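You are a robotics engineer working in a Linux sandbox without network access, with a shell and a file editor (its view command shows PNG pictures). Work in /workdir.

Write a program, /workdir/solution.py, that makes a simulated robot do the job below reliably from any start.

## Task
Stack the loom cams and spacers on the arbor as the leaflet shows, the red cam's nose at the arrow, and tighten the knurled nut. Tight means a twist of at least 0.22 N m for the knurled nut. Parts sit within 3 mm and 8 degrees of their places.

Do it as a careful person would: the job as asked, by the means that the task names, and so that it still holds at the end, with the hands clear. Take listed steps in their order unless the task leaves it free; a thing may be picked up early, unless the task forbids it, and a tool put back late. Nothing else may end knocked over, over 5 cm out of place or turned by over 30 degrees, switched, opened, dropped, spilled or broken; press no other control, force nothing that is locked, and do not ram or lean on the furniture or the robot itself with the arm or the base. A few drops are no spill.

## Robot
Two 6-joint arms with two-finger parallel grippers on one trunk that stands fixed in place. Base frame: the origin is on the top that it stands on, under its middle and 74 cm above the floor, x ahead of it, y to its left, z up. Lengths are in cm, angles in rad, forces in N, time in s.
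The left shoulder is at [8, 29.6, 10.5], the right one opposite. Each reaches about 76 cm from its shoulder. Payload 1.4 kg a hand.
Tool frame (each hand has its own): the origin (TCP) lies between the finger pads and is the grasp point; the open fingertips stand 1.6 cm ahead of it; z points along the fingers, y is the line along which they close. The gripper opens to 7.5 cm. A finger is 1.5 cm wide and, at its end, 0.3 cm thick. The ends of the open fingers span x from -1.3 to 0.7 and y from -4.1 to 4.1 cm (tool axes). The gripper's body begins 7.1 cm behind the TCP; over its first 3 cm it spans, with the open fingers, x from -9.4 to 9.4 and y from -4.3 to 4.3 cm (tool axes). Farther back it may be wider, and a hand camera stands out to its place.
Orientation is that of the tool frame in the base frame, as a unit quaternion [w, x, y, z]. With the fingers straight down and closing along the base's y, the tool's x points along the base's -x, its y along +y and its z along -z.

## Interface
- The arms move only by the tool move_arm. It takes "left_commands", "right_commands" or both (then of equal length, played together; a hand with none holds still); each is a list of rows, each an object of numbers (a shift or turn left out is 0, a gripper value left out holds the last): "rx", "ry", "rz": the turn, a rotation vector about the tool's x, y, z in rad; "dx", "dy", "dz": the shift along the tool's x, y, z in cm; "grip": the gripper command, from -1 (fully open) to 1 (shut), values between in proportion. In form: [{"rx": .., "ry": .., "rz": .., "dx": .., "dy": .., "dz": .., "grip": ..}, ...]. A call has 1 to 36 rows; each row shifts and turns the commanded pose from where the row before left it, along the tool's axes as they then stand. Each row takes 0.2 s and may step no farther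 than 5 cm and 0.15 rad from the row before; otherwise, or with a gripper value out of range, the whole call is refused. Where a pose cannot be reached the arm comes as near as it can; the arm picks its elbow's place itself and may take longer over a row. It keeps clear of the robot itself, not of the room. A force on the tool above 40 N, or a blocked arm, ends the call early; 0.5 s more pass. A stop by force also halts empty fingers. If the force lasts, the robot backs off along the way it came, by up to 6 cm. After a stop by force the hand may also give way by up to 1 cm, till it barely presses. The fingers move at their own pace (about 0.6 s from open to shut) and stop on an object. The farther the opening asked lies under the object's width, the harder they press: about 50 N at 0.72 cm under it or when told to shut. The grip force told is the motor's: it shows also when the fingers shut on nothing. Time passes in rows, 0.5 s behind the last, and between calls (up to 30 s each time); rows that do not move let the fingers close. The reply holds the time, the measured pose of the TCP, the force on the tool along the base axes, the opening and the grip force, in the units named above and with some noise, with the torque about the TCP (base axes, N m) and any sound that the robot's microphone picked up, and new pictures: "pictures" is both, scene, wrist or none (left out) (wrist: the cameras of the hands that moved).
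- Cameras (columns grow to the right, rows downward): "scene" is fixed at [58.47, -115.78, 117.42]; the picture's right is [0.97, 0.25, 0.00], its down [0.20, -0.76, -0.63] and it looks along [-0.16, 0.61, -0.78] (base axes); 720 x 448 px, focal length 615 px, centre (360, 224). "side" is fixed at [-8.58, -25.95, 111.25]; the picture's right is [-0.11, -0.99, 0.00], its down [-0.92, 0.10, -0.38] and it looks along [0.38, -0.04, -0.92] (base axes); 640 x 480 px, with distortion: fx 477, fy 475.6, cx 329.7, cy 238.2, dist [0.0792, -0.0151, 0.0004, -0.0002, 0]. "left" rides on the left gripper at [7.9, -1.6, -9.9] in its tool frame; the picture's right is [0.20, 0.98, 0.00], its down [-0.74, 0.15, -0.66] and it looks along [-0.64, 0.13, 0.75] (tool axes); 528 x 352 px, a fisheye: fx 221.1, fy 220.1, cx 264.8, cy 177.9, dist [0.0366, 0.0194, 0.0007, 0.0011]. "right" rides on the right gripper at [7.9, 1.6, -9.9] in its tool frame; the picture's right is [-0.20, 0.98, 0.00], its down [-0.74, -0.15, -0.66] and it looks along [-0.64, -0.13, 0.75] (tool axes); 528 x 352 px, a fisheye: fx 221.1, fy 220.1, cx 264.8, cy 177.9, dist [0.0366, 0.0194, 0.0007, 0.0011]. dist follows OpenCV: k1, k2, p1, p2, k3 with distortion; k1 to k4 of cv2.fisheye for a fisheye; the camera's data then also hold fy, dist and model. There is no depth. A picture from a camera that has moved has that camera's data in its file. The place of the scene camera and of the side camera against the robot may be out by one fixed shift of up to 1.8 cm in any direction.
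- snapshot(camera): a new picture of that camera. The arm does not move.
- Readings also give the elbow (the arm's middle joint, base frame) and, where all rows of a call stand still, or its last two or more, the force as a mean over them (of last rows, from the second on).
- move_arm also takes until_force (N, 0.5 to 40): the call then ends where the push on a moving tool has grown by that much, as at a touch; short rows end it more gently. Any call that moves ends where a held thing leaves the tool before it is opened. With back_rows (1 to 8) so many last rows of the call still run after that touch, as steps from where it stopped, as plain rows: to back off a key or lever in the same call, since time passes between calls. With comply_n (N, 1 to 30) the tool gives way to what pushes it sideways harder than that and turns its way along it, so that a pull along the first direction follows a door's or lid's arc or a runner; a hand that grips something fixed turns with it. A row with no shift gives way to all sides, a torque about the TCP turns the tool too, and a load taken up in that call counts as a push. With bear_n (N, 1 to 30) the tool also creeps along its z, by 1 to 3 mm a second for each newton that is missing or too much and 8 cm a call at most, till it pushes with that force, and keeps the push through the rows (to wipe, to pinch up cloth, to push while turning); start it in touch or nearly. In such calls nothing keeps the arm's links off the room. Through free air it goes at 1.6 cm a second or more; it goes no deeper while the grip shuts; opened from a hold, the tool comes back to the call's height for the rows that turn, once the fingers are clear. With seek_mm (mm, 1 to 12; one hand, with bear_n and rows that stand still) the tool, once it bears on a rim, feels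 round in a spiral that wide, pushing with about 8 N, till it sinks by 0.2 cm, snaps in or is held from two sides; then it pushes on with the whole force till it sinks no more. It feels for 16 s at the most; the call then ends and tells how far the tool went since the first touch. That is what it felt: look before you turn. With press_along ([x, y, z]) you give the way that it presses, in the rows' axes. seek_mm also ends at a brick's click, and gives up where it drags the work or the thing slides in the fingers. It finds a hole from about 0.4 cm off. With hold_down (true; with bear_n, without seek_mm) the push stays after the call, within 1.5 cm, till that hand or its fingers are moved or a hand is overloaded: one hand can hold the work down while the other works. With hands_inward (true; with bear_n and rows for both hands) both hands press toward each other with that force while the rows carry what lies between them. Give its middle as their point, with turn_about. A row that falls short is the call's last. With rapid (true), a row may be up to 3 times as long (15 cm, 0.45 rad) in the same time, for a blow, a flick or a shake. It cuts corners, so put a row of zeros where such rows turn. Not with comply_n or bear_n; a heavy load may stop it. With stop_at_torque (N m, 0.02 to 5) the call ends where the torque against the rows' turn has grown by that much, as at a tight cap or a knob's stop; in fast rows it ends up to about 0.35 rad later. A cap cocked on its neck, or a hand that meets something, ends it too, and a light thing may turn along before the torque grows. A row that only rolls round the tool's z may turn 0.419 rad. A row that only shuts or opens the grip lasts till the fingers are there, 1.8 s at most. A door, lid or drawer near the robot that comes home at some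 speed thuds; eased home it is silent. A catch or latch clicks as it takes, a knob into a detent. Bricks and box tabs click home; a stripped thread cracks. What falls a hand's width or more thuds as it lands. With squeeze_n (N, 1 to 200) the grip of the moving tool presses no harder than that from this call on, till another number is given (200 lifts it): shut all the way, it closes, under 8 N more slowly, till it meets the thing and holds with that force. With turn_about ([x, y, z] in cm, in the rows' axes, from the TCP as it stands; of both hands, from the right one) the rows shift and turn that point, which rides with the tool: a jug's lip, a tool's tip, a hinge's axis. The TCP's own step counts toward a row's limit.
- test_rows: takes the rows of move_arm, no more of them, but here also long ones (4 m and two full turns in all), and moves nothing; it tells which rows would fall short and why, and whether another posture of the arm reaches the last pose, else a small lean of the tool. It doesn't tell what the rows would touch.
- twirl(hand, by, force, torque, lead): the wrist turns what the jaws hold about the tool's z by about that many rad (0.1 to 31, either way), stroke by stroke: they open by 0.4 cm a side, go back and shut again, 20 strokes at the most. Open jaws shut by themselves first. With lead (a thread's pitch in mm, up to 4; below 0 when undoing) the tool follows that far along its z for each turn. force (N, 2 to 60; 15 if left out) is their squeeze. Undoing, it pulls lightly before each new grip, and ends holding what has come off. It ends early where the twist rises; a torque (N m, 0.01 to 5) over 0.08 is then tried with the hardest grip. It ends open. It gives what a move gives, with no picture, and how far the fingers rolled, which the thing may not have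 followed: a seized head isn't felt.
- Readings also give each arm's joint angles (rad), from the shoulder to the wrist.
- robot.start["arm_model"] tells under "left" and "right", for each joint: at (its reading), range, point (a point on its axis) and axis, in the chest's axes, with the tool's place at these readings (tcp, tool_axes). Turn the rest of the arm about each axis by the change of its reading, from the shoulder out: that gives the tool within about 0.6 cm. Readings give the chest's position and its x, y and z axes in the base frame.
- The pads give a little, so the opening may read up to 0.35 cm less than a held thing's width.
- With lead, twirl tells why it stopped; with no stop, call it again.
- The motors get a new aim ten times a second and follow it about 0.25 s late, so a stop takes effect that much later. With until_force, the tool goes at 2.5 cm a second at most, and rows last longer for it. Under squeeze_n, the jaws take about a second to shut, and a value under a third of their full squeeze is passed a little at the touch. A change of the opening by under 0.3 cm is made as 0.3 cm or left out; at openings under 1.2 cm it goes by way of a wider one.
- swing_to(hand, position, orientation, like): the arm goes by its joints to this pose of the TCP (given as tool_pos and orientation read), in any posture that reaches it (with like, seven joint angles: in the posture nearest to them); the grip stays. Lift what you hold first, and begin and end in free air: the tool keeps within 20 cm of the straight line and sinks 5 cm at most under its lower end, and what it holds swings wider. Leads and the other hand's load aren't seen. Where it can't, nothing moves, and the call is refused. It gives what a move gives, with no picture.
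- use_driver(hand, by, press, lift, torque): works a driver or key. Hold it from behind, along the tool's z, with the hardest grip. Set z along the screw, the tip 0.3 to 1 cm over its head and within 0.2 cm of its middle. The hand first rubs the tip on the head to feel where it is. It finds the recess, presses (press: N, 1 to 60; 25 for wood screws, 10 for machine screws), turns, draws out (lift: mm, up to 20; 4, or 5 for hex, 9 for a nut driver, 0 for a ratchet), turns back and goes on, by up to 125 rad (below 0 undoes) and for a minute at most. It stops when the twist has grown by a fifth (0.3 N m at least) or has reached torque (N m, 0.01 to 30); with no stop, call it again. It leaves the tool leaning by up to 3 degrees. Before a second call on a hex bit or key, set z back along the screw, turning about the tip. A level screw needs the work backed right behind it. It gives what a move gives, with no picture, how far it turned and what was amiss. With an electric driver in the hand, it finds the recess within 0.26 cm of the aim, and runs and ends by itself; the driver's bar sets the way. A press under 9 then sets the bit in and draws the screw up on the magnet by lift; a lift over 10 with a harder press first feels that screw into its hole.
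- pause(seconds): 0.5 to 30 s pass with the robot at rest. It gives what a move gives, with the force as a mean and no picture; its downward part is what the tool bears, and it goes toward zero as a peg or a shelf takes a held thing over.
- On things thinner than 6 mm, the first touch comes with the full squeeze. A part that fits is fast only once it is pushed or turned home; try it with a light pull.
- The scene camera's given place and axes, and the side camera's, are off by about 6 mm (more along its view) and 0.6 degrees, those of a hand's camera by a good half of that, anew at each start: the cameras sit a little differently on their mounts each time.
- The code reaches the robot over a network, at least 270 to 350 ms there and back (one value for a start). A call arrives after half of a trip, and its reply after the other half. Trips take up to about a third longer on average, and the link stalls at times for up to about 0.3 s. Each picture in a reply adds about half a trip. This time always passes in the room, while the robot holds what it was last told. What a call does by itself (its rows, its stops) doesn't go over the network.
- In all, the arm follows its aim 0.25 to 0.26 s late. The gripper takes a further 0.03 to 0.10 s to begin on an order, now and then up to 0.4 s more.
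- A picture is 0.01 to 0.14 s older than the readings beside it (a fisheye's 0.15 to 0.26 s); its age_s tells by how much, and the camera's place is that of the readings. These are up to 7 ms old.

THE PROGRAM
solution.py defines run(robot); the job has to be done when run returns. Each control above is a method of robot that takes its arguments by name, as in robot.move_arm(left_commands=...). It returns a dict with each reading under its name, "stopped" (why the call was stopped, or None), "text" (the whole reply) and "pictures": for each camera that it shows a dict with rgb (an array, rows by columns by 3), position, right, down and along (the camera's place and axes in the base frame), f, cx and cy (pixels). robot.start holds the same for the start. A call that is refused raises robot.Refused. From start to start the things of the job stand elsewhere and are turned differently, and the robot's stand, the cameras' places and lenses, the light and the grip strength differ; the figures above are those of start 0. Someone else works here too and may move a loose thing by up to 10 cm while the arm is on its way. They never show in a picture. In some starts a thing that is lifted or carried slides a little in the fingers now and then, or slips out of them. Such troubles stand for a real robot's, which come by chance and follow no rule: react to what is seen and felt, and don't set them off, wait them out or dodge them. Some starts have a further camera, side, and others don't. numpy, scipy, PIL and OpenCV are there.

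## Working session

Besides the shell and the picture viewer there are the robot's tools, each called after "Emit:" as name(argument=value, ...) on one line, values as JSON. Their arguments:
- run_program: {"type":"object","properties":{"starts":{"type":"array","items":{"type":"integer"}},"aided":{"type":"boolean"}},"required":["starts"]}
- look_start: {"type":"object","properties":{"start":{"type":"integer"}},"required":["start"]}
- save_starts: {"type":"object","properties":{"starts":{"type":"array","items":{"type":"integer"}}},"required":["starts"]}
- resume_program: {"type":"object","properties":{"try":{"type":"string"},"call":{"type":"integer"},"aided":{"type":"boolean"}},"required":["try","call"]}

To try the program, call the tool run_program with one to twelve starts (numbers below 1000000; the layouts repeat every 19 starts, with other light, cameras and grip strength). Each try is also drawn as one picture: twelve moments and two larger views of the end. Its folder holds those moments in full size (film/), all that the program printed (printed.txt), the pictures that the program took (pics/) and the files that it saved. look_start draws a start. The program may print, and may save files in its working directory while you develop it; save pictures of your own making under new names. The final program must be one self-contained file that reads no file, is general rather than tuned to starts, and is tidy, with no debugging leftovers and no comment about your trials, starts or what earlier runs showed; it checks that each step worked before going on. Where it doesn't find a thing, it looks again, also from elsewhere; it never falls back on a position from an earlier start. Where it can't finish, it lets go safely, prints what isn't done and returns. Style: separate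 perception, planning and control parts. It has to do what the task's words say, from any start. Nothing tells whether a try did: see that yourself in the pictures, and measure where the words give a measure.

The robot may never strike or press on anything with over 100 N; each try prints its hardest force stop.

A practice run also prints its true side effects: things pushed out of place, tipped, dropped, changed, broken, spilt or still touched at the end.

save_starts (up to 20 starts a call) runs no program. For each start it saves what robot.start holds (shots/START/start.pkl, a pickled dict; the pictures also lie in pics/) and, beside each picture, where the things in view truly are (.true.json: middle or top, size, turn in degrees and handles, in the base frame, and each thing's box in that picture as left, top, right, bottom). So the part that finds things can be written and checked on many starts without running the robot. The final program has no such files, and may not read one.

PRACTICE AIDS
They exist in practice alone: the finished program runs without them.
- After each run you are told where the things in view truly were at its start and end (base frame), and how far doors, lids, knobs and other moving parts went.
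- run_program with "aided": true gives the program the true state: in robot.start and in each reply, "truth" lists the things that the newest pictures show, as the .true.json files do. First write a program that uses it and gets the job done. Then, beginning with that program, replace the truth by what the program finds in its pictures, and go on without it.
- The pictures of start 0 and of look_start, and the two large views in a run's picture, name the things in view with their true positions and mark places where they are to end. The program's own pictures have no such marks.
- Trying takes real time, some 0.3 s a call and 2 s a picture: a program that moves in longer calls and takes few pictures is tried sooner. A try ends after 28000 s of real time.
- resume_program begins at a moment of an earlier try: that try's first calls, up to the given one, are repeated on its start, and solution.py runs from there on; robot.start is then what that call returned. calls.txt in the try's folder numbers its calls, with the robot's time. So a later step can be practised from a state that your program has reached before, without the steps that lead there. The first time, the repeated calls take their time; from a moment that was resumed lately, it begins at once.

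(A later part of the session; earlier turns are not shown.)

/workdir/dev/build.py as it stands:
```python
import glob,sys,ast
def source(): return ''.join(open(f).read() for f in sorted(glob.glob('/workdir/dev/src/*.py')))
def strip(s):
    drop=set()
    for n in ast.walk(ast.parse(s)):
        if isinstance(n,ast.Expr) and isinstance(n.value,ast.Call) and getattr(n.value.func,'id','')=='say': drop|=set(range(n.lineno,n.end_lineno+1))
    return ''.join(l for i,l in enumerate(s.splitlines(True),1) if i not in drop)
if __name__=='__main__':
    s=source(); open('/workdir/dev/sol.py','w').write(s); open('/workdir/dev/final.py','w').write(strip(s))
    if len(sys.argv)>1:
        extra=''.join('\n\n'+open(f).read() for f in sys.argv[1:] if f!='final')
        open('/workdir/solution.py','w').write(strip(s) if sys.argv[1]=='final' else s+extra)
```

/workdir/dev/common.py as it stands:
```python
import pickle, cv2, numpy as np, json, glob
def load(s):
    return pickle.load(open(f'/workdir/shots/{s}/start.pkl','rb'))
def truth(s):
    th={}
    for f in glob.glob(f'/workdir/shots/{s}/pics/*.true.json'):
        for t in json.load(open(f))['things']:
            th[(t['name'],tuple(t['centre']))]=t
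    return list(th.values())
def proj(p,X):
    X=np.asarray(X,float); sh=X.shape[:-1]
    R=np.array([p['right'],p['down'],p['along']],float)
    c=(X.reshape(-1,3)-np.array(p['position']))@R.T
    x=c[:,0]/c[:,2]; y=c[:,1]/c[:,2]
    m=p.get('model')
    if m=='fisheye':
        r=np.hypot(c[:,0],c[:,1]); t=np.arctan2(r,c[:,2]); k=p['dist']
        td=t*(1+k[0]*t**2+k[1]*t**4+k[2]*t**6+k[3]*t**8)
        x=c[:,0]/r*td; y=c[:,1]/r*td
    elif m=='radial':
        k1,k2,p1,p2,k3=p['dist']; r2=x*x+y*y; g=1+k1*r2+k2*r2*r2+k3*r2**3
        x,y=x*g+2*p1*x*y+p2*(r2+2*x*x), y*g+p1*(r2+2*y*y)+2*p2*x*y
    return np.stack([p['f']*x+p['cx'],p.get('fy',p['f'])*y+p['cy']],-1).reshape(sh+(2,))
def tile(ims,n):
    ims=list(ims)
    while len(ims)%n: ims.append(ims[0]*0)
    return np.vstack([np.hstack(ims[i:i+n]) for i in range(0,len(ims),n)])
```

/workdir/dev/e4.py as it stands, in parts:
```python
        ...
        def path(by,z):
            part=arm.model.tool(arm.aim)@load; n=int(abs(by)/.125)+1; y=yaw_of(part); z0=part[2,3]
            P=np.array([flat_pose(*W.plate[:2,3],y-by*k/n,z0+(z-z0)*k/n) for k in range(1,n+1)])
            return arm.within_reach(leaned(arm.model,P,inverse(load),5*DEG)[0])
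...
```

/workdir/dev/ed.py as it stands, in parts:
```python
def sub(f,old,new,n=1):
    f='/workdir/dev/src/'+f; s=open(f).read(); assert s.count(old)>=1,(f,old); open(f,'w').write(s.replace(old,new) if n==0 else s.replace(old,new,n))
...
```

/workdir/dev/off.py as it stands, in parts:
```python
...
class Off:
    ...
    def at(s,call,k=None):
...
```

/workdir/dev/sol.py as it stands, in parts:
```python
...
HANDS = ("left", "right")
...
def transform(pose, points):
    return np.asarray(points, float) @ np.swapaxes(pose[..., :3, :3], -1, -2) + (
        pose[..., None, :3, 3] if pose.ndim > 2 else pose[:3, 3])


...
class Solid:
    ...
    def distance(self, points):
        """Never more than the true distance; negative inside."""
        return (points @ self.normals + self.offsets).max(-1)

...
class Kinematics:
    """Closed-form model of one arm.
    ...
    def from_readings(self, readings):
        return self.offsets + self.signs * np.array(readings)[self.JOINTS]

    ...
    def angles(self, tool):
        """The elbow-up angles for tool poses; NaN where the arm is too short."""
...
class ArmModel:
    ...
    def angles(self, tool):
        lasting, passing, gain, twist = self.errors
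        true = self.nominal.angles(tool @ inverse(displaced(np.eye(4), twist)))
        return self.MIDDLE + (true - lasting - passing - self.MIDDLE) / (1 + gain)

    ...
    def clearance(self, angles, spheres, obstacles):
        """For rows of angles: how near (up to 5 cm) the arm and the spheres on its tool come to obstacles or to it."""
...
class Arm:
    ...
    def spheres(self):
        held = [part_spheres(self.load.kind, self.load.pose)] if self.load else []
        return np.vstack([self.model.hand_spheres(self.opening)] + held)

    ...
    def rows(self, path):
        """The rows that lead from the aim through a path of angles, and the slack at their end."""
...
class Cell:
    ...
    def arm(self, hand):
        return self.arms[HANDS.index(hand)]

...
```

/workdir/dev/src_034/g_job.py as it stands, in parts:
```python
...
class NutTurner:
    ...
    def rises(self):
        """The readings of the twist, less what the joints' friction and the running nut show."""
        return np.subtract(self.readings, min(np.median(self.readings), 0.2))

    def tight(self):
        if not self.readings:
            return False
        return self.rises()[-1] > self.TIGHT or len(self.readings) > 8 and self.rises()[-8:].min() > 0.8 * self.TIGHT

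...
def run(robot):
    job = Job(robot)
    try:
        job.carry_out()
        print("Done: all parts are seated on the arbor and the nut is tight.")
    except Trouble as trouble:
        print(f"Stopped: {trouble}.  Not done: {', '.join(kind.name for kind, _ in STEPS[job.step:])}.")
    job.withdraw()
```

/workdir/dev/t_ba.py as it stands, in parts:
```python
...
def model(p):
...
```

```bash
cd /workdir; for r in runs/034_*; do echo $r; grep -E " (leaflet|tight|TROUBLE|SLID|CALL) " $r/say.txt | cut -c1-170; done; ls runs/034_start14/film
```

```text
runs/034_start13
5 t0 leaflet [59.45  3.6 ] -130.93 0.88
10 t36 leaflet [54.33  4.33] -129.72 1.70
117 t315 CALL move_arm stopped in row 7 (left hand): the held thing left the tool; the commanded pose is now the measured one []
117 t315 TROUBLE the left arm stopped short: stopped in row 7 (left hand): the held thing left the tool; the commanded pose is now the measured one
292 t682 CALL move_arm stopped in row 9 (left hand): the held thing left the tool; the commanded pose is now the measured one []
292 t682 TROUBLE the left arm stopped short: stopped in row 9 (left hand): the held thing left the tool; the commanded pose is now the measured one
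541 t1193 tight 38.50 [0.07 0.09 0.1  0.11 0.08 0.11 0.12 0.13 0.36 0.43] 0.08
runs/034_start14
5 t0 leaflet [60.42  8.46] -88.91 0.90
8 t27 leaflet [59.81  9.31] -89.82 1.79
598 t1381 tight 38.25 [0.08 0.09 0.09 0.08 0.08 0.07 0.16 0.28 0.35 0.43] 0.08
runs/034_start16
5 t0 leaflet [56.31 11.33] -87.18 0.94
8 t26 leaflet [56.25 13.11] -85.41 1.74
30 t121 leaflet [57.2  11.34] -86.99 1.97
31 t121 leaflet [57.2  11.34] -86.99 1.97
579 t1236 tight 38.25 [0.07 0.09 0.1  0.07 0.06 0.07 0.17 0.26 0.35 0.42] 0.07
runs/034_start3004
0 t0 leaflet [49.1   8.93] -85.58 0.54
4 t20 leaflet [51.99  6.57] -86.79 1.77
563 t1291 tight 38.50 [0.1  0.11 0.06 0.1  0.08 0.09 0.16 0.28 0.38 0.55] 0.07
runs/034_start3005
0 t0 leaflet [62.46  4.07] -139.56 0.93
15 t58 leaflet [59.83  8.21] -137.41 1.81
331 t723 CALL move_arm stopped in row 6 (right hand): the held thing left the tool; the commanded pose is now the measured one []
331 t723 TROUBLE the right arm stopped short: stopped in row 6 (right hand): the held thing left the tool; the commanded pose is now the measured one
400 t856 TROUBLE the knurled nut catches on the arbor
583 t1192 tight 38.25 [0.1  0.11 0.08 0.14 0.1  0.13 0.23 0.33 0.39 0.45] 0.09
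runs/034_start3008
0 t0 leaflet [51.98 -3.52] -138.00 0.86
8 t33 leaflet [50.57 -3.63] -137.35 1.66
502 t1131 tight 38.38 [0.09 0.1  0.06 0.08 0.08 0.06 0.17 0.23 0.31 0.42] 0.07
runs/034_start3015
0 t0 leaflet [53.34  4.82] -132.10 0.88
5 t23 leaflet [54.92  4.17] -129.74 1.77
21 t83 leaflet [55.17  3.26] -131.23 1.91
74 t199 CALL move_arm stopped in row 9 (left hand): the held thing left the tool; the commanded pose is now the measured one []
74 t199 TROUBLE the left arm stopped short: stopped in row 9 (left hand): the held thing left the tool; the commanded pose is now the measured one
563 t1140 tight 38.00 [0.08 0.09 0.06 0.08 0.08 0.19 0.26 0.28 0.37 0.48] 0.08
runs/034_start36
0 t0 leaflet [57.07 12.7 ] -94.69 0.59
3 t15 leaflet [53.51  9.2 ] -95.81 1.75
353 t766 CALL move_arm stopped in row 9 (left hand): the held thing left the tool; the commanded pose is now the measured one []
353 t766 TROUBLE the left arm stopped short: stopped in row 9 (left hand): the held thing left the tool; the commanded pose is now the measured one
431 t932 CALL move_arm stopped in row 9 (left hand): the held thing left the tool; the commanded pose is now the measured one []
431 t932 TROUBLE the left arm stopped short: stopped in row 9 (left hand): the held thing left the tool; the commanded pose is now the measured one
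655 t1353 tight 38.25 [0.1  0.09 0.08 0.05 0.12 0.12 0.21 0.29 0.33 0.43] 0.08
00_0s.png
01_63s.png
02_108s.png
03_182s.png
04_253s.png
05_370s.png
06_515s.png
07_694s.png
08_814s.png
09_1007s.png
10_1177s.png
11_1399s.png
```

View /workdir/runs/034_start14/film.png

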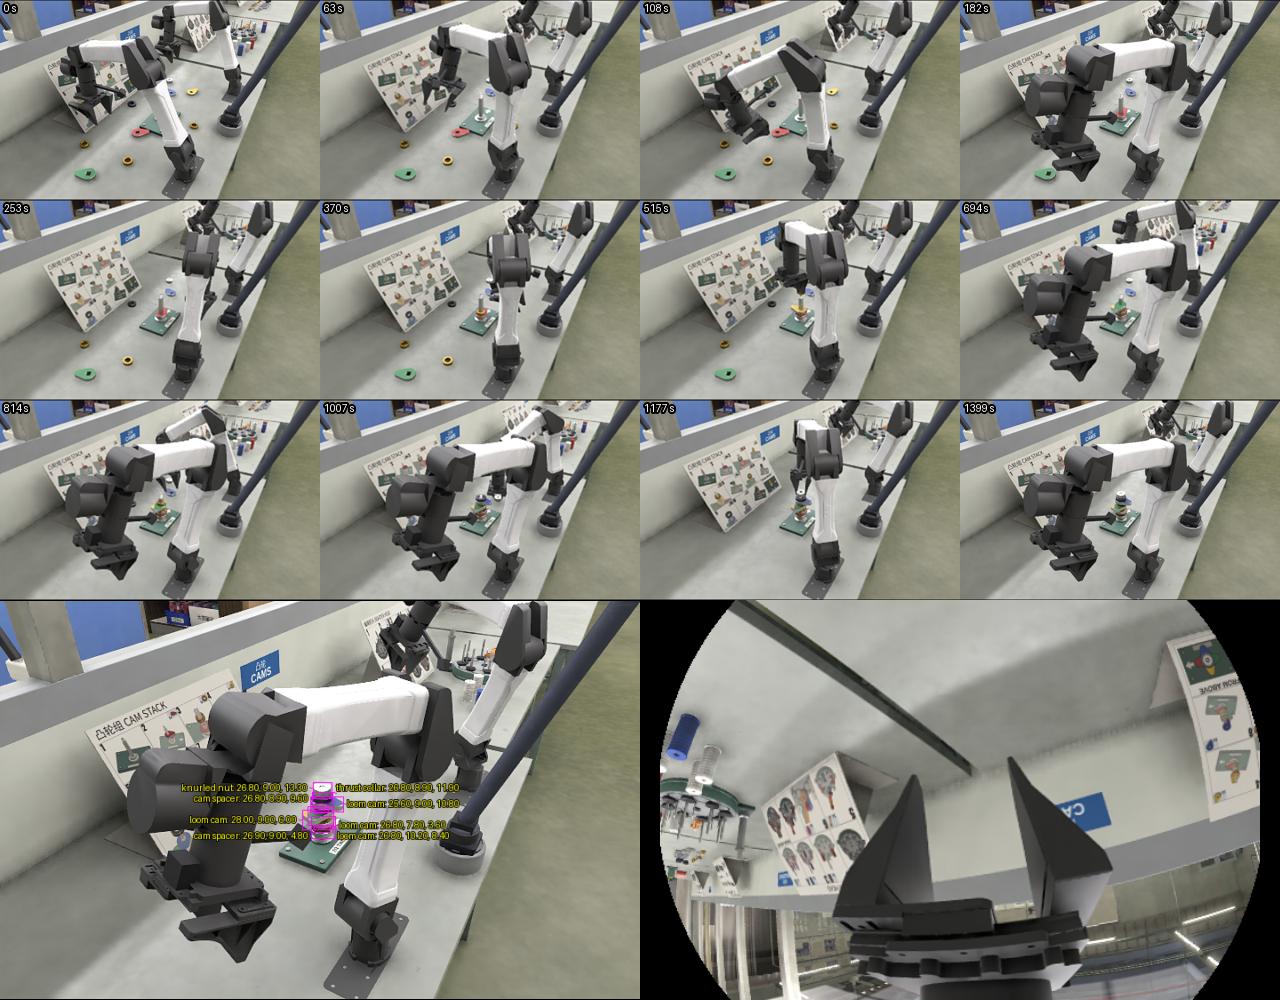

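```bash
cd /workdir; rm -f runs/029_*/pics*.pkl; python dev/build.py dev/rec.py dev/e9.py
```

```text
(no output)
```

Emit:
run_program(starts=[9,13,14,4], aided=true)

```text
start 9: the program ran to its end; ended at 2989 s after 1105 calls; force stops 0; side effects: none; picture: runs/035_start9/film.png
truly, at the start (base frame, cm): loom cam middle [36.6, 13.1, 0.6], turned -39.0 degrees; cam spacer middle [29.5, 22.3, 0.6], turned -61.0 degrees; loom cam middle [34.1, -14.3, 0.6], turned 153.0 degrees; cam spacer middle [34.8, 39.5, 0.6], turned -37.0 degrees; loom cam middle [15.6, 43.0, 0.6], turned 92.0 degrees; cam spacer middle [7.9, -8.9, 0.6], turned -154.0 degrees; loom cam middle [22.6, -5.7, 0.6], turned 176.0 degrees; thrust collar middle [15.8, 5.3, 0.5], turned 153.0 degrees; knurled nut middle [33.8, -28.3, 0.9], turned 176.0 degrees; cam leaflet middle [60.1, 4.3, 13.3], turned -96.0 degrees
truly, at the end (base frame, cm): loom cam middle [26.8, 7.8, 3.6], turned -90.0 degrees; cam spacer middle [26.8, 9.0, 4.8], turned -29.0 degrees; loom cam middle [28.0, 9.0, 6.0], turned 0.0 degrees; cam spacer middle [26.8, 9.0, 7.2], turned -96.0 degrees; loom cam middle [26.8, 10.2, 8.4], turned 90.0 degrees; cam spacer middle [26.8, 8.9, 9.6], turned 142.0 degrees; loom cam middle [25.6, 9.0, 10.8], turned -180.0 degrees; thrust collar middle [26.8, 9.0, 11.9], turned -83.0 degrees; knurled nut middle [26.8, 9.0, 13.3], turned 16.0 degrees
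Step 6: the left arm stopped short: stopped in row 9 (left hand): the held thing left the tool; the commanded pose is now the measured one.
Step 7: the left arm stopped short: out of reach.
Step 8: the left arm stopped short: stopped in row 10 (left hand): the held thing left the tool; the commanded pose is now the measured one.
Step 8: the left arm stopped short: stopped in row 8 (left hand): the held thing left the tool; the commanded pose is now the measured one.
Step 9: the right arm stopped short: stopped in row 23 (right hand): the held thing left the tool; the commanded pose is now the measured one.
Done: all parts are seated on the arbor and the nut is tight.
calls 1106

start 13: the program ran to its end; ended at 1865 s after 783 calls; force stops 0; side effects: none; picture: runs/035_start13/film.png
truly, at the start (base frame, cm): loom cam middle [47.8, 27.1, 0.6], turned -5.0 degrees; cam spacer middle [29.9, 32.4, 0.6], turned 68.0 degrees; loom cam middle [18.1, 1.5, 0.6], turned 168.0 degrees; cam spacer middle [56.1, 36.5, 0.6], turned 153.0 degrees; loom cam middle [33.2, 50.7, 0.6], turned 125.0 degrees; cam spacer middle [17.0, 32.4, 0.6], turned 152.0 degrees; loom cam middle [40.2, 15.0, 0.6], turned 24.0 degrees; thrust collar middle [-0.5, 13.8, 0.5], turned -28.0 degrees; knurled nut middle [18.8, -12.8, 0.9], turned -132.0 degrees; cam leaflet middle [54.5, 3.4, 13.3], turned -131.0 degrees
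truly, at the end (base frame, cm): loom cam middle [31.5, 21.9, 3.6], turned -135.0 degrees; cam spacer middle [32.4, 22.8, 7.2], turned 41.0 degrees; loom cam middle [33.2, 22.0, 6.0], turned -45.0 degrees; cam spacer middle [32.5, 22.8, 9.6], turned -122.0 degrees; loom cam middle [33.2, 23.7, 8.4], turned 45.0 degrees; cam spacer middle [32.4, 22.8, 4.8], turned -42.0 degrees; loom cam middle [31.5, 23.7, 10.8], turned 135.0 degrees; thrust collar middle [32.3, 22.7, 11.9], turned -67.0 degrees; knurled nut middle [32.4, 22.8, 13.3], turned -25.0 degrees; cam leaflet middle [54.5, 3.4, 13.3], turned -131.0 degrees
Done: all parts are seated on the arbor and the nut is tight.
calls 784

start 14: the program ran to its end; ended at 2106 s after 899 calls; force stops 0; side effects: none; picture: runs/035_start14/film.png
truly, at the start (base frame, cm): loom cam middle [29.8, 20.1, 0.6], turned -142.0 degrees; cam spacer middle [25.5, 34.8, 0.6], turned 145.0 degrees; loom cam middle [24.1, -19.4, 0.6], turned -110.0 degrees; cam spacer middle [44.5, 36.1, 0.6], turned -45.0 degrees; loom cam middle [34.4, 46.3, 0.6], turned 25.0 degrees; cam spacer middle [13.0, 5.5, 0.6], turned 62.0 degrees; loom cam middle [34.0, -13.2, 0.6], turned -29.0 degrees; thrust collar middle [44.8, 4.8, 0.5], turned 11.0 degrees; knurled nut middle [39.5, -23.2, 0.9], turned 64.0 degrees; cam leaflet middle [58.9, 10.2, 13.3], turned -90.0 degrees
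truly, at the end (base frame, cm): loom cam middle [26.8, 7.8, 3.6], turned -90.0 degrees; cam spacer middle [26.8, 9.0, 7.2], turned -133.0 degrees; loom cam middle [28.0, 9.0, 6.0], turned 0.0 degrees; cam spacer middle [26.7, 9.0, 9.6], turned -9.0 degrees; loom cam middle [26.8, 10.2, 8.4], turned 90.0 degrees; cam spacer middle [26.8, 9.0, 4.8], turned -175.0 degrees; loom cam middle [25.6, 9.0, 10.8], turned 180.0 degrees; thrust collar middle [26.8, 9.0, 11.9], turned 174.0 degrees; knurled nut middle [26.8, 9.0, 13.3], turned 125.0 degrees
Step 9: the nut lies upside down.
Step 9: the right arm stopped short: stopped in row 8 (right hand): the held thing left the tool; the commanded pose is now the measured one.
Step 9: no hand can get at the knurled nut where it lies.
Done: all parts are seated on the arbor and the nut is tight.
calls 900

start 4: the program ran to its end; ended at 1151 s after 441 calls; force stops 0; side effects: none; picture: runs/035_start4/film.png
truly, at the start (base frame, cm): loom cam middle [31.8, 12.9, 0.6], turned -145.0 degrees; cam spacer middle [0.8, 8.9, 0.6], turned 9.0 degrees; loom cam middle [26.9, -27.5, 0.6], turned 126.0 degrees; cam spacer middle [28.7, 30.2, 0.6], turned -46.0 degrees; loom cam middle [27.2, 41.7, 0.6], turned -73.0 degrees; cam spacer middle [4.9, -15.4, 0.6], turned -170.0 degrees; loom cam middle [30.2, 1.1, 0.6], turned -78.0 degrees; thrust collar middle [36.0, -9.7, 0.5], turned -43.0 degrees; knurled nut middle [40.1, -32.5, 0.9], turned -72.0 degrees; cam leaflet middle [54.0, 14.7, 13.3], turned -96.0 degrees
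truly, at the end (base frame, cm): loom cam middle [21.8, 2.8, 3.6], turned -90.0 degrees; cam spacer middle [0.8, 8.9, 0.6], turned 9.0 degrees; loom cam middle [23.0, 4.0, 6.0], turned 0.0 degrees; cam spacer middle [21.8, 4.1, 4.8], turned -15.0 degrees; loom cam middle [21.8, 5.2, 8.4], turned 90.0 degrees; cam spacer middle [21.7, 4.0, 7.2], turned 69.0 degrees; loom cam middle [30.2, 1.1, 0.6], turned -78.0 degrees; thrust collar middle [36.0, -9.7, 0.5], turned -43.0 degrees; knurled nut middle [40.1, -32.5, 0.9], turned -72.0 degrees
Stopped: the left arm stopped short: out of reach.  Not done: spacer, blue cam, thrust collar, knurled nut.
calls 442
```

```bash
cd /workdir; export OMP_NUM_THREADS=1 OPENBLAS_NUM_THREADS=1; tail -22 runs/035_start4/say.txt | cut -c1-220; echo; grep -n -B8 -A6 "out of reach" runs/035_start9/say.txt | cut -c1-220; cat > dev/t_oor2.py <<'E'
from off import *
import os
for d in sorted(glob.glob('/workdir/runs/03[0-9]_start*')):
    if not os.path.exists(d+'/log.pkl'): continue
    log,N=pickle.load(open(d+'/log.pkl','rb')); K={h:Kinematics(log[0][2],h) for h in HANDS}; last=log[0][2]
    for j,(n,k,r) in enumerate(log):
        if 'out of reach' in r.get('text','') and n=='move_arm':
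            h=list(k)[0].split('_')[0]; rows=list(k.values())[0]
            print(os.path.basename(d),j,h,len(rows),'grip' in rows[0],'before',K[h].from_readings(last[f'{h}_joint angles']),'after',K[h].from_readings(r[f'{h}_joint angles']),r[f'{h}_tool_pos'],[l[:260] for l in r['text'].split('\n') if 'out of reach' in l])
        if 'left_joint angles' in r: last=r
print(K['left'].limits)
E
cd dev; python t_oor2.py
```

```text
399 t1052 sight green cam 1.00 1.00 [-0.01  0.02 -0.06 -0.04 -0.06  0.17] 0.07
401 t1055 sight green cam 1.00 1.00 [-0.08  0.14 -0.06  0.24 -0.29  0.21] 0.00
401 t1055 miss 1.80 [-0.04  0.03 -0.  ]
403 t1058 sight green cam 1.00 1.00 [ 0.05 -0.05  0.02  0.15 -0.36  0.02] 0.02
403 t1058 miss 0 [ 0.01 -0.05 -0.05]
404 t1060 grip 4.52 51.00
406 t1063 load 1.00 True [ 0.03 -0.03  0.02 -0.32  0.12  0.34] [-27.17   6.55   4.09   0.24   0.53 -91.34]
409 t1073 load 1.00 True [-0.01 -0.02 -0.02 -0.03  0.37  0.28] [  -0.02    0.27   15.69    5.84    3.64 -179.15]
412 t1076 load 1.00 True [-0.   -0.02 -0.01 -0.02  0.39  0.45] [  -0.07   -0.02   14.41    3.26    2.08 -179.58]
412 t1076 centre 14.45 [ 0.02 -0.07  0.04 -0.14 -0.01 -0.38] lean 2.47
413 t1079 down 13.20 0 0.01
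415 t1080 load 1.00 True [-0.   -0.02 -0.01  0.05  0.47  0.54] [   0.05    0.     12.61    0.12    0.08 -179.95]
415 t1080 centre 12.60 [-0.    0.05 -0.01  0.07  0.05 -0.05] lean 0.09
416 t1083 down 11.10 0 -0.13
417 t1084 down 10.80 0 -0.13
418 t1088 down 7.80 0 0.04
419 t1088 load 0.61 True [-0.01  0.02 -0.07 -0.14  0.36 -0.35] [ -0.04  -0.08   7.78   0.64  -0.37 178.8 ]
424 t1095 placed True 0.89 0.86 [-0.03  0.01 -0.1  -0.3  -0.07 -0.18]
431 t1124 sight spacer 1.00 1.00 [-0.17 -0.4   0.55 -0.81  0.62  0.  ] 0.40
433 t1126 sight spacer 0.94 1.00 [-0.05 -0.01  0.07 -0.48  0.78 -0.  ] 0.48
433 t1126 miss 1.80 [ 0.04 -0.01 -0.04]
434 t1128 TROUBLE in sabotage the left arm stopped short: out of reach

189-473 t1307 miss 1.80 [ 0.01  0.   -0.01]
190-475 t1310 sight blue cam 0.92 1.00 [ 0.01  0.03  0.06 -0.02 -0.34  0.59] 0.13
191-475 t1310 miss 0 [-0.01  0.05  0.04]
192-476 t1313 grip 4.49 52.10
193-478 t1315 load 0.95 True [ 0.05  0.05  0.03  0.35  0.58 -0.65] [ 15.49  -3.37   3.73   1.9   -2.41 -94.94]
194-481 t1327 load 0.83 True [ 0.01  0.02  0.02  0.08  0.58 -0.41] [  15.52   -4.26    6.73 -108.74  -33.97 -133.29]
195-490 t1341 TRUTH flip [('loom c', [23.9, -6.8, 3.3], 18.0, 90)]
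196-490 t1341 SABOTAGE flip blue cam
197:537 t1535 TROUBLE the left arm stopped short: out of reach
198-580 t1709 plan blue cam [27.27 -4.51  2.17] 88.85 False
199-585 t1722 miss 0.10 [ 0.01  0.06 -0.03]
200-586 t1728 shove [ 0.25 -0.03  0.07 -0.04 -0.15 -0.32]
201-589 t1734 plan blue cam [26.76 -3.06 -0.11] 0.13 False left 0.00 None
202-595 t1761 sight blue cam 1.00 1.00 [-0.01 -0.01  0.01  0.22  0.47 -0.02] -0.10
203-597 t1764 sight blue cam 0.96 1.00 [ 0.04 -0.03  0.07 -0.23  0.46  0.35] -0.02
030_start110 291 right 2 True before [1.1  0.53 0.9  1.46 0.29 0.76] after [1.11 0.53 0.9  1.47 0.29 0.76] [27.0, 7.79, 12.64] ["right hand out of reach, approached as far as the arm can: row 1 (row 1: the arm can't take that pose from this posture; short by 0.0 cm and 0.052 rad)"]
030_start110 294 right 5 False before [1.1  0.57 0.7  1.62 0.29 0.76] after [1.1  0.63 0.5  1.76 0.29 0.76] [27.26, 7.88, 18.44] ['right hand out of reach, approached as far as the arm can: row 4 (row 4: joint 4 at its end (1 is at the shoulder); short by 0.6 cm and 0.0 rad)']
031_start114 592 right 2 True before [0.08 0.01 1.48 1.67 0.03 1.83] after [0.07 0.01 1.48 1.67 0.03 1.83] [33.77, -24.08, 14.79] ["right hand out of reach, approached as far as the arm can: row 1 (row 1: the arm can't take that pose from this posture; short by 0.0 cm and 0.052 rad)"]
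031_start118 673 right 2 True before [1.04 0.45 0.91 1.72 0.04 1.05] after [1.05 0.45 0.92 1.72 0.04 1.05] [21.91, 3.93, 15.21] ["right hand out of reach, approached as far as the arm can: row 1 (row 1: the arm can't take that pose from this posture; short by 0.0 cm and 0.07 rad)"]
031_start120 393 left 35 False before [-0.69  0.31  1.54  1.43  0.28 -1.02] after [-1.11  0.2   1.54  1.41  0.12  0.  ] [16.31, 4.52, 8.22] ['left hand out of reach, approached as far as the arm can: row 28 (row 28: the arm would meet the other arm; short by 0.3 cm and 0.052 rad)']
032_start2090 557 right 2 True before [ 0.09 -0.02  1.51  1.66  0.03  1.96] after [ 0.08 -0.02  1.51  1.66  0.03  1.96] [33.73, -24.15, 14.65] ["right hand out of reach, approached as far as the arm can: row 1 (row 1: the arm can't take that pose from this posture; short by 0.0 cm and 0.052 rad)"]
032_start2093 107 left 36 False before [ 0.2   0.17  1.04  1.63 -0.08  0.55] after [-1.14  0.55  1.04  1.6  -0.18  1.16] [28.12, -1.71, 9.65] ['left hand out of reach, approached as far as the arm can: row 35 (row 35: the arm would meet the other arm; short by 1.0 cm and 0.035 rad)']
032_start2093 117 left 16 False before [-1.34  0.51  0.89  1.68 -0.22  1.02] after [-1.42  0.7   0.76  1.66 -0.22  0.94] [19.42, -10.4, 10.67] ['left hand out of reach, approached as far as the arm can: row 11 (row 11: the arm would meet the other arm; short by 0.4 cm and 0.0 rad)']
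032_start2094 612 right 2 True before [1.03 0.39 1.01 1.72 0.05 1.53] after [1.03 0.39 1.01 1.72 0.05 1.53] [22.04, 3.98, 15.2] ["right hand out of reach, approached as far as the arm can: row 1 (row 1: the arm can't take that pose from this posture; short by 0.0 cm and 0.07 rad)"]
032_start2105 297 right 2 True before [1.1  0.53 0.9  1.46 0.29 0.77] after [1.11 0.53 0.9  1.46 0.29 0.77] [27.08, 7.8, 12.64] ["right hand out of reach, approached as far as the arm can: row 1 (row 1: the arm can't take that pose from this posture; short by 0.0 cm and 0.07 rad)"]
032_start2105 300 right 5 False before [1.1  0.58 0.69 1.62 0.29 0.76] after [1.1  0.63 0.5  1.75 0.29 0.76] [27.34, 7.96, 18.52] ['right hand out of reach, approached as far as the arm can: row 4 (row 4: joint 4 at its end (1 is at the shoulder); short by 0.5 cm and 0.0 rad)']
035_start4 434 left 5 False before [-1.44 -0.26  2.19  1.09  0.73  1.44] after [-1.44 -0.25  2.21  1.06  0.72  1.44] [0.91, 8.2, 3.83] ["left hand out of reach, approached as far as the arm can: row 2 (row 2: the arm would meet the robot's body; short by 0.4 cm and 0.0 rad)"]
035_start4 436 left 4 False before [-1.44 -0.24  2.21  1.06  0.72  1.44] after [-1.44 -0.25  2.21  1.07  0.72  1.44] [0.92, 8.3, 3.84] ["left hand out of reach, approached as far as the arm can: row 1 (row 1: the arm would meet the robot's body; short by 0.5 cm and 0.0 rad)"]
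035_start9 537 left 25 False before [-0.44  0.26  0.94  1.49  0.13  0.27] after [-1.48  0.58  0.63  1.47  0.21  0.44] [8.44, -17.19, 18.29] ['left hand out of reach, approached as far as the arm can: row 23 (row 23: the arm would meet the other arm; short by 1.5 cm and 0.035 rad)']
[[-1.9  -1.54 -0.2  -1.3  -1.54 -2.06]
 [ 2.58  2.06  2.81  1.78  1.54  2.06]]
```

View /workdir/runs/035_start4/film.png

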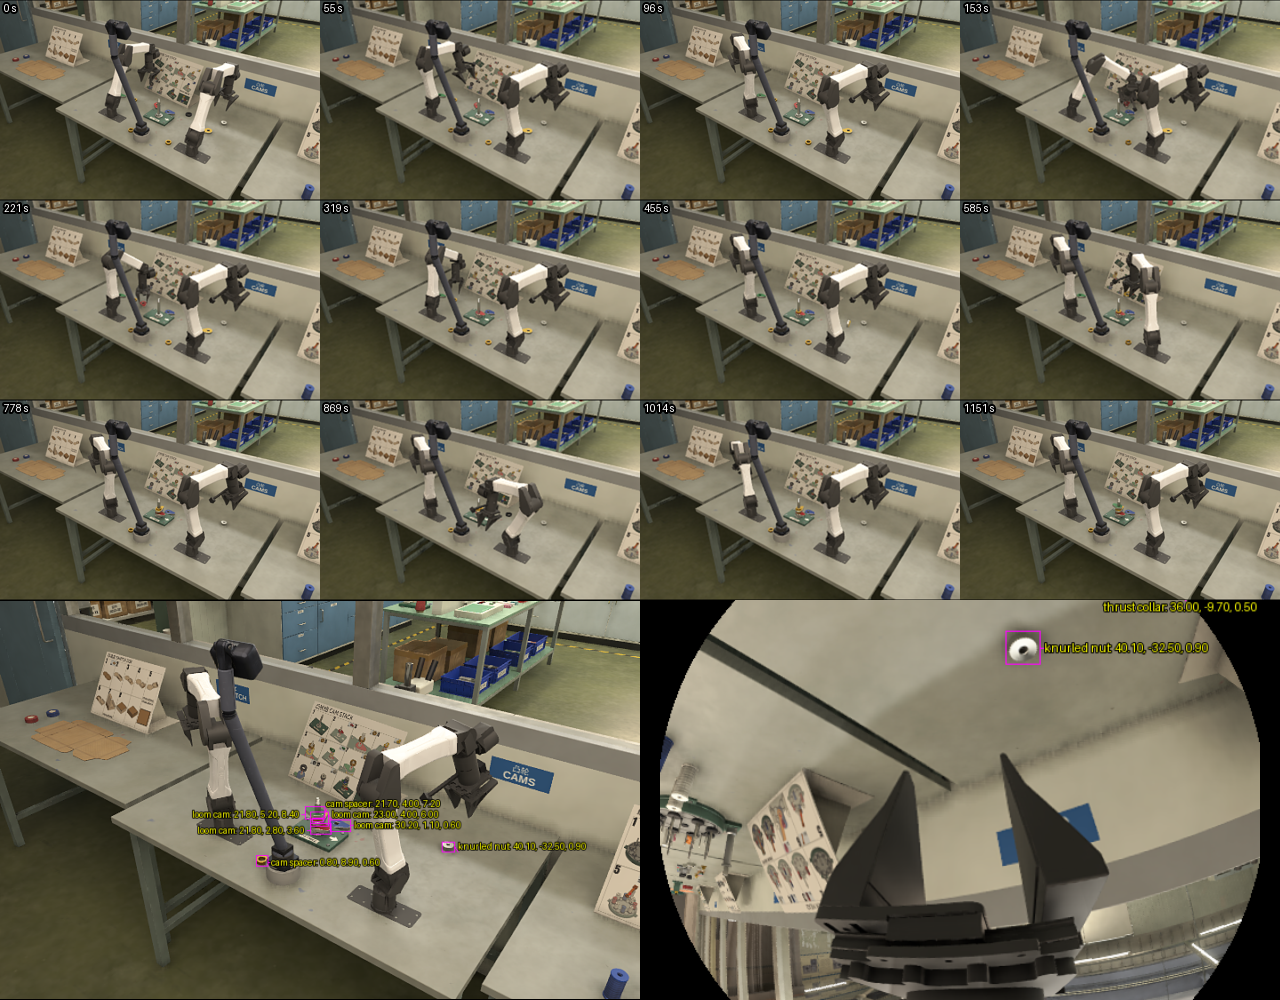

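```bash
cd /workdir/dev; export OMP_NUM_THREADS=1 OPENBLAS_NUM_THREADS=1; cat > t_oor3.py <<'E'
from off import *
log,N=pickle.load(open('/workdir/runs/035_start4/log.pkl','rb')); K={h:Kinematics(log[0][2],h) for h in HANDS}
for j in range(428,len(log)):
    n,k,r=log[j]
    if n!='move_arm': print(j,n); continue
    h=list(k)[0].split('_')[0]; rows=list(k.values())[0]; print(j,h,len(rows),K[h].from_readings(r[f'{h}_joint angles']),r[f'{h}_tool_pos'],r[f'{h}_gripper_width'],{a:round(b,2) for a,b in rows[0].items()},[l[55:200] for l in r['text'].split('\n') if 'out of reach' in l])
O=Off('035_start4'); O.at(434); a=O.J.cell.arm('left'); W=O.J.world
for s in W.MAST:
    sp=a.spheres(); d=s.distance(transform(a.tool,sp[:,:3]))-sp[:,3]; print(d.min().round(2),sp[d.argmin()],transform(a.tool,sp[d.argmin(),:3]))
print(a.model.clearance(a.angles[None],a.spheres(),W.MAST),a.model.clearance(a.angles[None],a.spheres(),[]))
E
python t_oor3.py; grep -n "spacer" /workdir/runs/03[012]_start{118,2094}/say.txt 2>/dev/null | grep plan
```

```text
428 left 2 [-1.17 -0.19  1.93  1.44  0.29 -1.25] [5.6, 8.68, 9.96] 4.41 {'grip': -0.17} []
429 left 36 [-1.38 -0.44  1.97  1.25  0.58  0.84] [3.84, 7.78, 12.67] 4.41 {'dx': 0.32, 'dy': 0.18, 'dz': 0.03, 'rx': 0.0, 'ry': 0.0, 'rz': 0.06} []
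430 left 16 [-1.43 -0.28  2.12  1.21  0.72  1.45] [1.35, 8.31, 6.65] 4.41 {'dx': -0.12, 'dy': 0.05, 'dz': 0.01, 'rx': 0.0, 'ry': -0.0, 'rz': 0.03} []
431 snapshot
432 left 5 [-1.44 -0.26  2.19  1.09  0.73  1.44] [0.96, 8.11, 4.56] 4.41 {'dx': 0.3, 'dy': -0.09, 'dz': 0.46, 'rx': -0.0, 'ry': -0.0, 'rz': -0.02} []
433 snapshot
434 left 5 [-1.44 -0.25  2.21  1.06  0.72  1.44] [0.91, 8.2, 3.83] 4.41 {'dx': 0.49, 'dy': 0.01, 'dz': 0.29, 'rx': -0.0, 'ry': 0.01, 'rz': -0.0} ["n: row 2 (row 2: the arm would meet the robot's body; short by 0.4 cm and 0.0 rad)"]
435 left 2 [-1.44 -0.24  2.21  1.06  0.72  1.44] [0.92, 8.21, 3.77] 5.42 {'grip': -0.44} []
436 left 4 [-1.44 -0.25  2.21  1.07  0.72  1.44] [0.92, 8.3, 3.84] 5.42 {'dx': -1.06, 'dy': 0.31, 'dz': -1.15, 'rx': -0.01, 'ry': -0.0, 'rz': 0.01} ["n: row 1 (row 1: the arm would meet the robot's body; short by 0.5 cm and 0.0 rad)"]
437 left 2 [-1.44 -0.25  2.21  1.07  0.72  1.44] [0.88, 8.42, 3.84] 6.41 {'grip': -0.71} []
438 left 4 [-1.44 -0.3   2.1   1.22  0.73  1.44] [1.0, 8.25, 7.19] 6.41 {'dx': -1.05, 'dy': 0.27, 'dz': -1.14, 'rx': -0.01, 'ry': -0.0, 'rz': 0.01} []
439 left 36 [-0.29 -0.43  1.78  1.48  0.49  0.75] [23.41, 19.4, 16.67] 6.41 {'dx': 0.36, 'dy': 0.13, 'dz': -0.43, 'rx': -0.02, 'ry': 0.01, 'rz': -0.03} []
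440 left 36 [ 1.04 -0.24  1.43  1.53 -0.01  0.01] [18.52, 51.64, 21.94] 6.41 {'dx': 0.31, 'dy': 0.81, 'dz': -0.45, 'rx': -0.03, 'ry': 0.0, 'rz': -0.05} []
441 left 1 [ 1.04 -0.24  1.43  1.53 -0.01  0.01] [18.51, 51.62, 21.95] 6.41 {'dx': -0.0, 'dy': 0.0, 'dz': 0.0, 'rx': -0.0, 'ry': -0.0, 'rz': -0.0} []
0.2 [-0.9   2.61  0.2   0.45] [0.64 5.94 3.82]
0.86 [-5.6   3.65 -7.2   1.6 ] [ 2.33  5.3  12.46]
0.67 [-8.    3.65 -7.2   1.6 ] [ 0.61  4.85 14.07]
33.24 [ -4.5   0.  -16.    3.6] [ 7.89 10.54 18.26]
[0.2] [3.55]
/workdir/runs/031_start118/say.txt:20:68 t206 plan spacer [  5.05 -15.52  -0.18] 0.76 False right 12.00 None
/workdir/runs/031_start118/say.txt:69:151 t370 plan spacer [27.94 30.37 -0.72] 0.87 False left 0.00 None
/workdir/runs/031_start118/say.txt:109:234 t572 plan spacer [ 0.46  8.86 -0.23] 0.75 False right 0.00 None
/workdir/runs/032_start2094/say.txt:24:69 t190 plan spacer [ 0.78  8.59 -0.22] 0.07 False right 0.00 None
/workdir/runs/032_start2094/say.txt:74:155 t367 plan spacer [  5.   -15.28  -0.29] 0.29 False right 0.00 None
/workdir/runs/032_start2094/say.txt:122:233 t515 plan spacer [28.2  30.63 -0.04] 0.07 False left 0.00 None
```

```bash
cd /workdir/dev; export OMP_NUM_THREADS=1 OPENBLAS_NUM_THREADS=1; python - <<'E'
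from ed import *
sub('g_job.py','''        print("Done: all parts are seated on the arbor and the nut is tight.")
''','''        print(f"Done: all parts are seated on the arbor, and the nut took {job.turner.rises()[-1]:.2f} N m.")
''')
E
cd ..; python dev/build.py final; python dev/lint.py; cp -r dev/src dev/src_036; cp solution.py dev/solution_036.py; python -c "import solution; print('import ok')"; grep -nE "say\(|open\(|pickle|truth|TODO|debug|start [0-9]|trial" solution.py; grep -n "print(" solution.py; grep -n "#" solution.py | cut -c1-160; tail -32 solution.py; rm -f runs/033_*/pics*.pkl
```

```text
once: ['__add__']
undefined: {'trouble', 'refusal'}
2061 lines; 0 long []
import ok
1437:        print(f"{occasion}: {trouble}.")
2024:                print(f"Step {step + 1}: {trouble}.")
2057:        print(f"Done: all parts are seated on the arbor, and the nut took {job.turner.rises()[-1]:.2f} N m.")
2059:        print(f"Stopped: {trouble}.  Not done: {', '.join(kind.name for kind, _ in STEPS[job.step:])}.")
43:UPTURNED_NUT = replace(NUT, bore=0.58)  # it shows the boss and the countersink of its underside
46:FLANK = np.arccos((RED.radius - NOSE_RADIUS) / NOSE_CENTRE)  # the bearing that a cam's straight flank faces
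49:# The leaflet's steps from the bottom up, with each cam's nose counted anticlockwise from the arrow.
67:# ======================================================================================================================
68:# Geometry
69:# ======================================================================================================================
196:# ======================================================================================================================
197:# PERCEPTION
198:# ======================================================================================================================
278:    contrasts: np.ndarray  # weights of red, green and blue; zeros where any change of colour counts
279:    walls: np.ndarray  # depth of the wall under a point: where it faces the camera, its foot is the edge
475:# How dark the leaflet's print is, in squares of 2 cm.
575:CLOSE_RANGE = 30  # within it a hand's camera tells a part from what merely looks like one
576:SURE = 0.3  # the certainty from which a part is taken to be real
694:# ======================================================================================================================
695:# PLANNING
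696:# ======================================================================================================================
720:        self.limits[int(self.side < 0), 0] = -1.9 * self.side  # farther inward the arm would meet the trunk
767:    # Spheres round the hand, as x, y, z and radius in the tool's frame; a finger's y follows from the opening.
775:    FOOT_BOX = prism(rectangle(-4.1, 4.1, -10.9, 10.9), 7)  # the robot keeps its hands out of this box round each foot
776:    MIDDLE = np.array([0, 0.3, 1.5, 1.3, 0, 0])  # a usual posture, from which the joints' errors of gain are counted
781:        self.errors = np.zeros((4, 6))  # each joint's lasting offset, passing offset and gain, and the tool's twist
786:        self.setbacks = []  # angles at which the work went wrong, to be shunned
915:    leaflet_trust: float = 0.0  # the best match of its print, and 1 more if that view was anchored on the plate
918:    fallen: set = field(default_factory=set)  # the kinds of which a part may no longer lie flat and upright
998:LEEWAY = 0.045  # what a joint keeps in hand for its play
999:SAFE_HEIGHT = 22  # at which a hand passes over the arbor
1000:JOINT_SWEEP = np.array([40, 35, 30, 22, 18, 12])  # about how far the hand moves for a rad of each joint
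1128:    READY = 4.5  # how far above a grasp the fingers begin their descent
1129:    TIP_ROOM = 0.15  # how far the fingertips stay above a part's underside
1130:    DETOUR = 4.0  # the cost of setting a part down and taking it anew
1289:# ======================================================================================================================
1290:# CONTROL
1291:# ======================================================================================================================
1300:    MOST_STRAIN = 5.5  # a tool that stays farther than this from its command is held back by something
1305:        self.slack = np.zeros(6)  # where in its play each joint's command stands, from -1 to 1
1306:        self.load = None  # the held Part, with its pose in the tool's frame
1307:        self.rest = None  # the angles at which it is out of the way
1308:        self.sightings = 0  # how many of its camera's pictures have served its calibration
1613:        self.taken_as = None  # the held part's pose in the tool's frame when it was gripped or last slid
1625:        if fit.support < 0.65:  # the other arm may have measured it, and the two can be some cm apart
1712:        arm.push(raised(arm.tool, -0.1))  # with the push still on, the opening fingers would strike the table
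1835:    TIPS, OPENING = 13.1, 5.0  # the fingertips' height, which is clear of the collar, and their opening between strokes
1836:    ROW = 0.125  # the turn of one row
1837:    TIGHT = 0.34  # the rise of the twist in N m over that of the running nut: the 0.22 asked for, and a margin
1892:    MOST_MOVES = 30  # for one step
1897:        self.at_arbor = None  # the arm that may have left the step's part on the arbor
1898:        self.threaded = False  # whether the part was felt to go on the arbor before it was let go
1920:        part.certainty = min(part.certainty, SURE + 0.05)  # should this go wrong, others of its kind come first
                    arm.model.setbacks.clear()
                return
            if sum(isinstance(mishap, NotFound) for mishap in mishaps) == 2:
                break
        raise Trouble(f"the {self.kind.name} did not go on after {len(mishaps)} mishaps")

    def carry_out(self):
        self.cell.prepare()
        while self.step < len(STEPS):
            self.do_step()

    def withdraw(self):
        """Puts down what a hand still holds and draws both arms back from the work."""
        for _ in range(3):
            with carrying_on("On drawing back"):
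                if self.step < len(STEPS):
                    self.recover()
                if self.holder():
                    self.put_aside(self.holder())
                for arm in self.cell.arms:
                    self.cell.park(arm)
                return


def run(robot):
    job = Job(robot)
    try:
        job.carry_out()
        print(f"Done: all parts are seated on the arbor, and the nut took {job.turner.rises()[-1]:.2f} N m.")
    except Trouble as trouble:
        print(f"Stopped: {trouble}.  Not done: {', '.join(kind.name for kind, _ in STEPS[job.step:])}.")
    job.withdraw()
```

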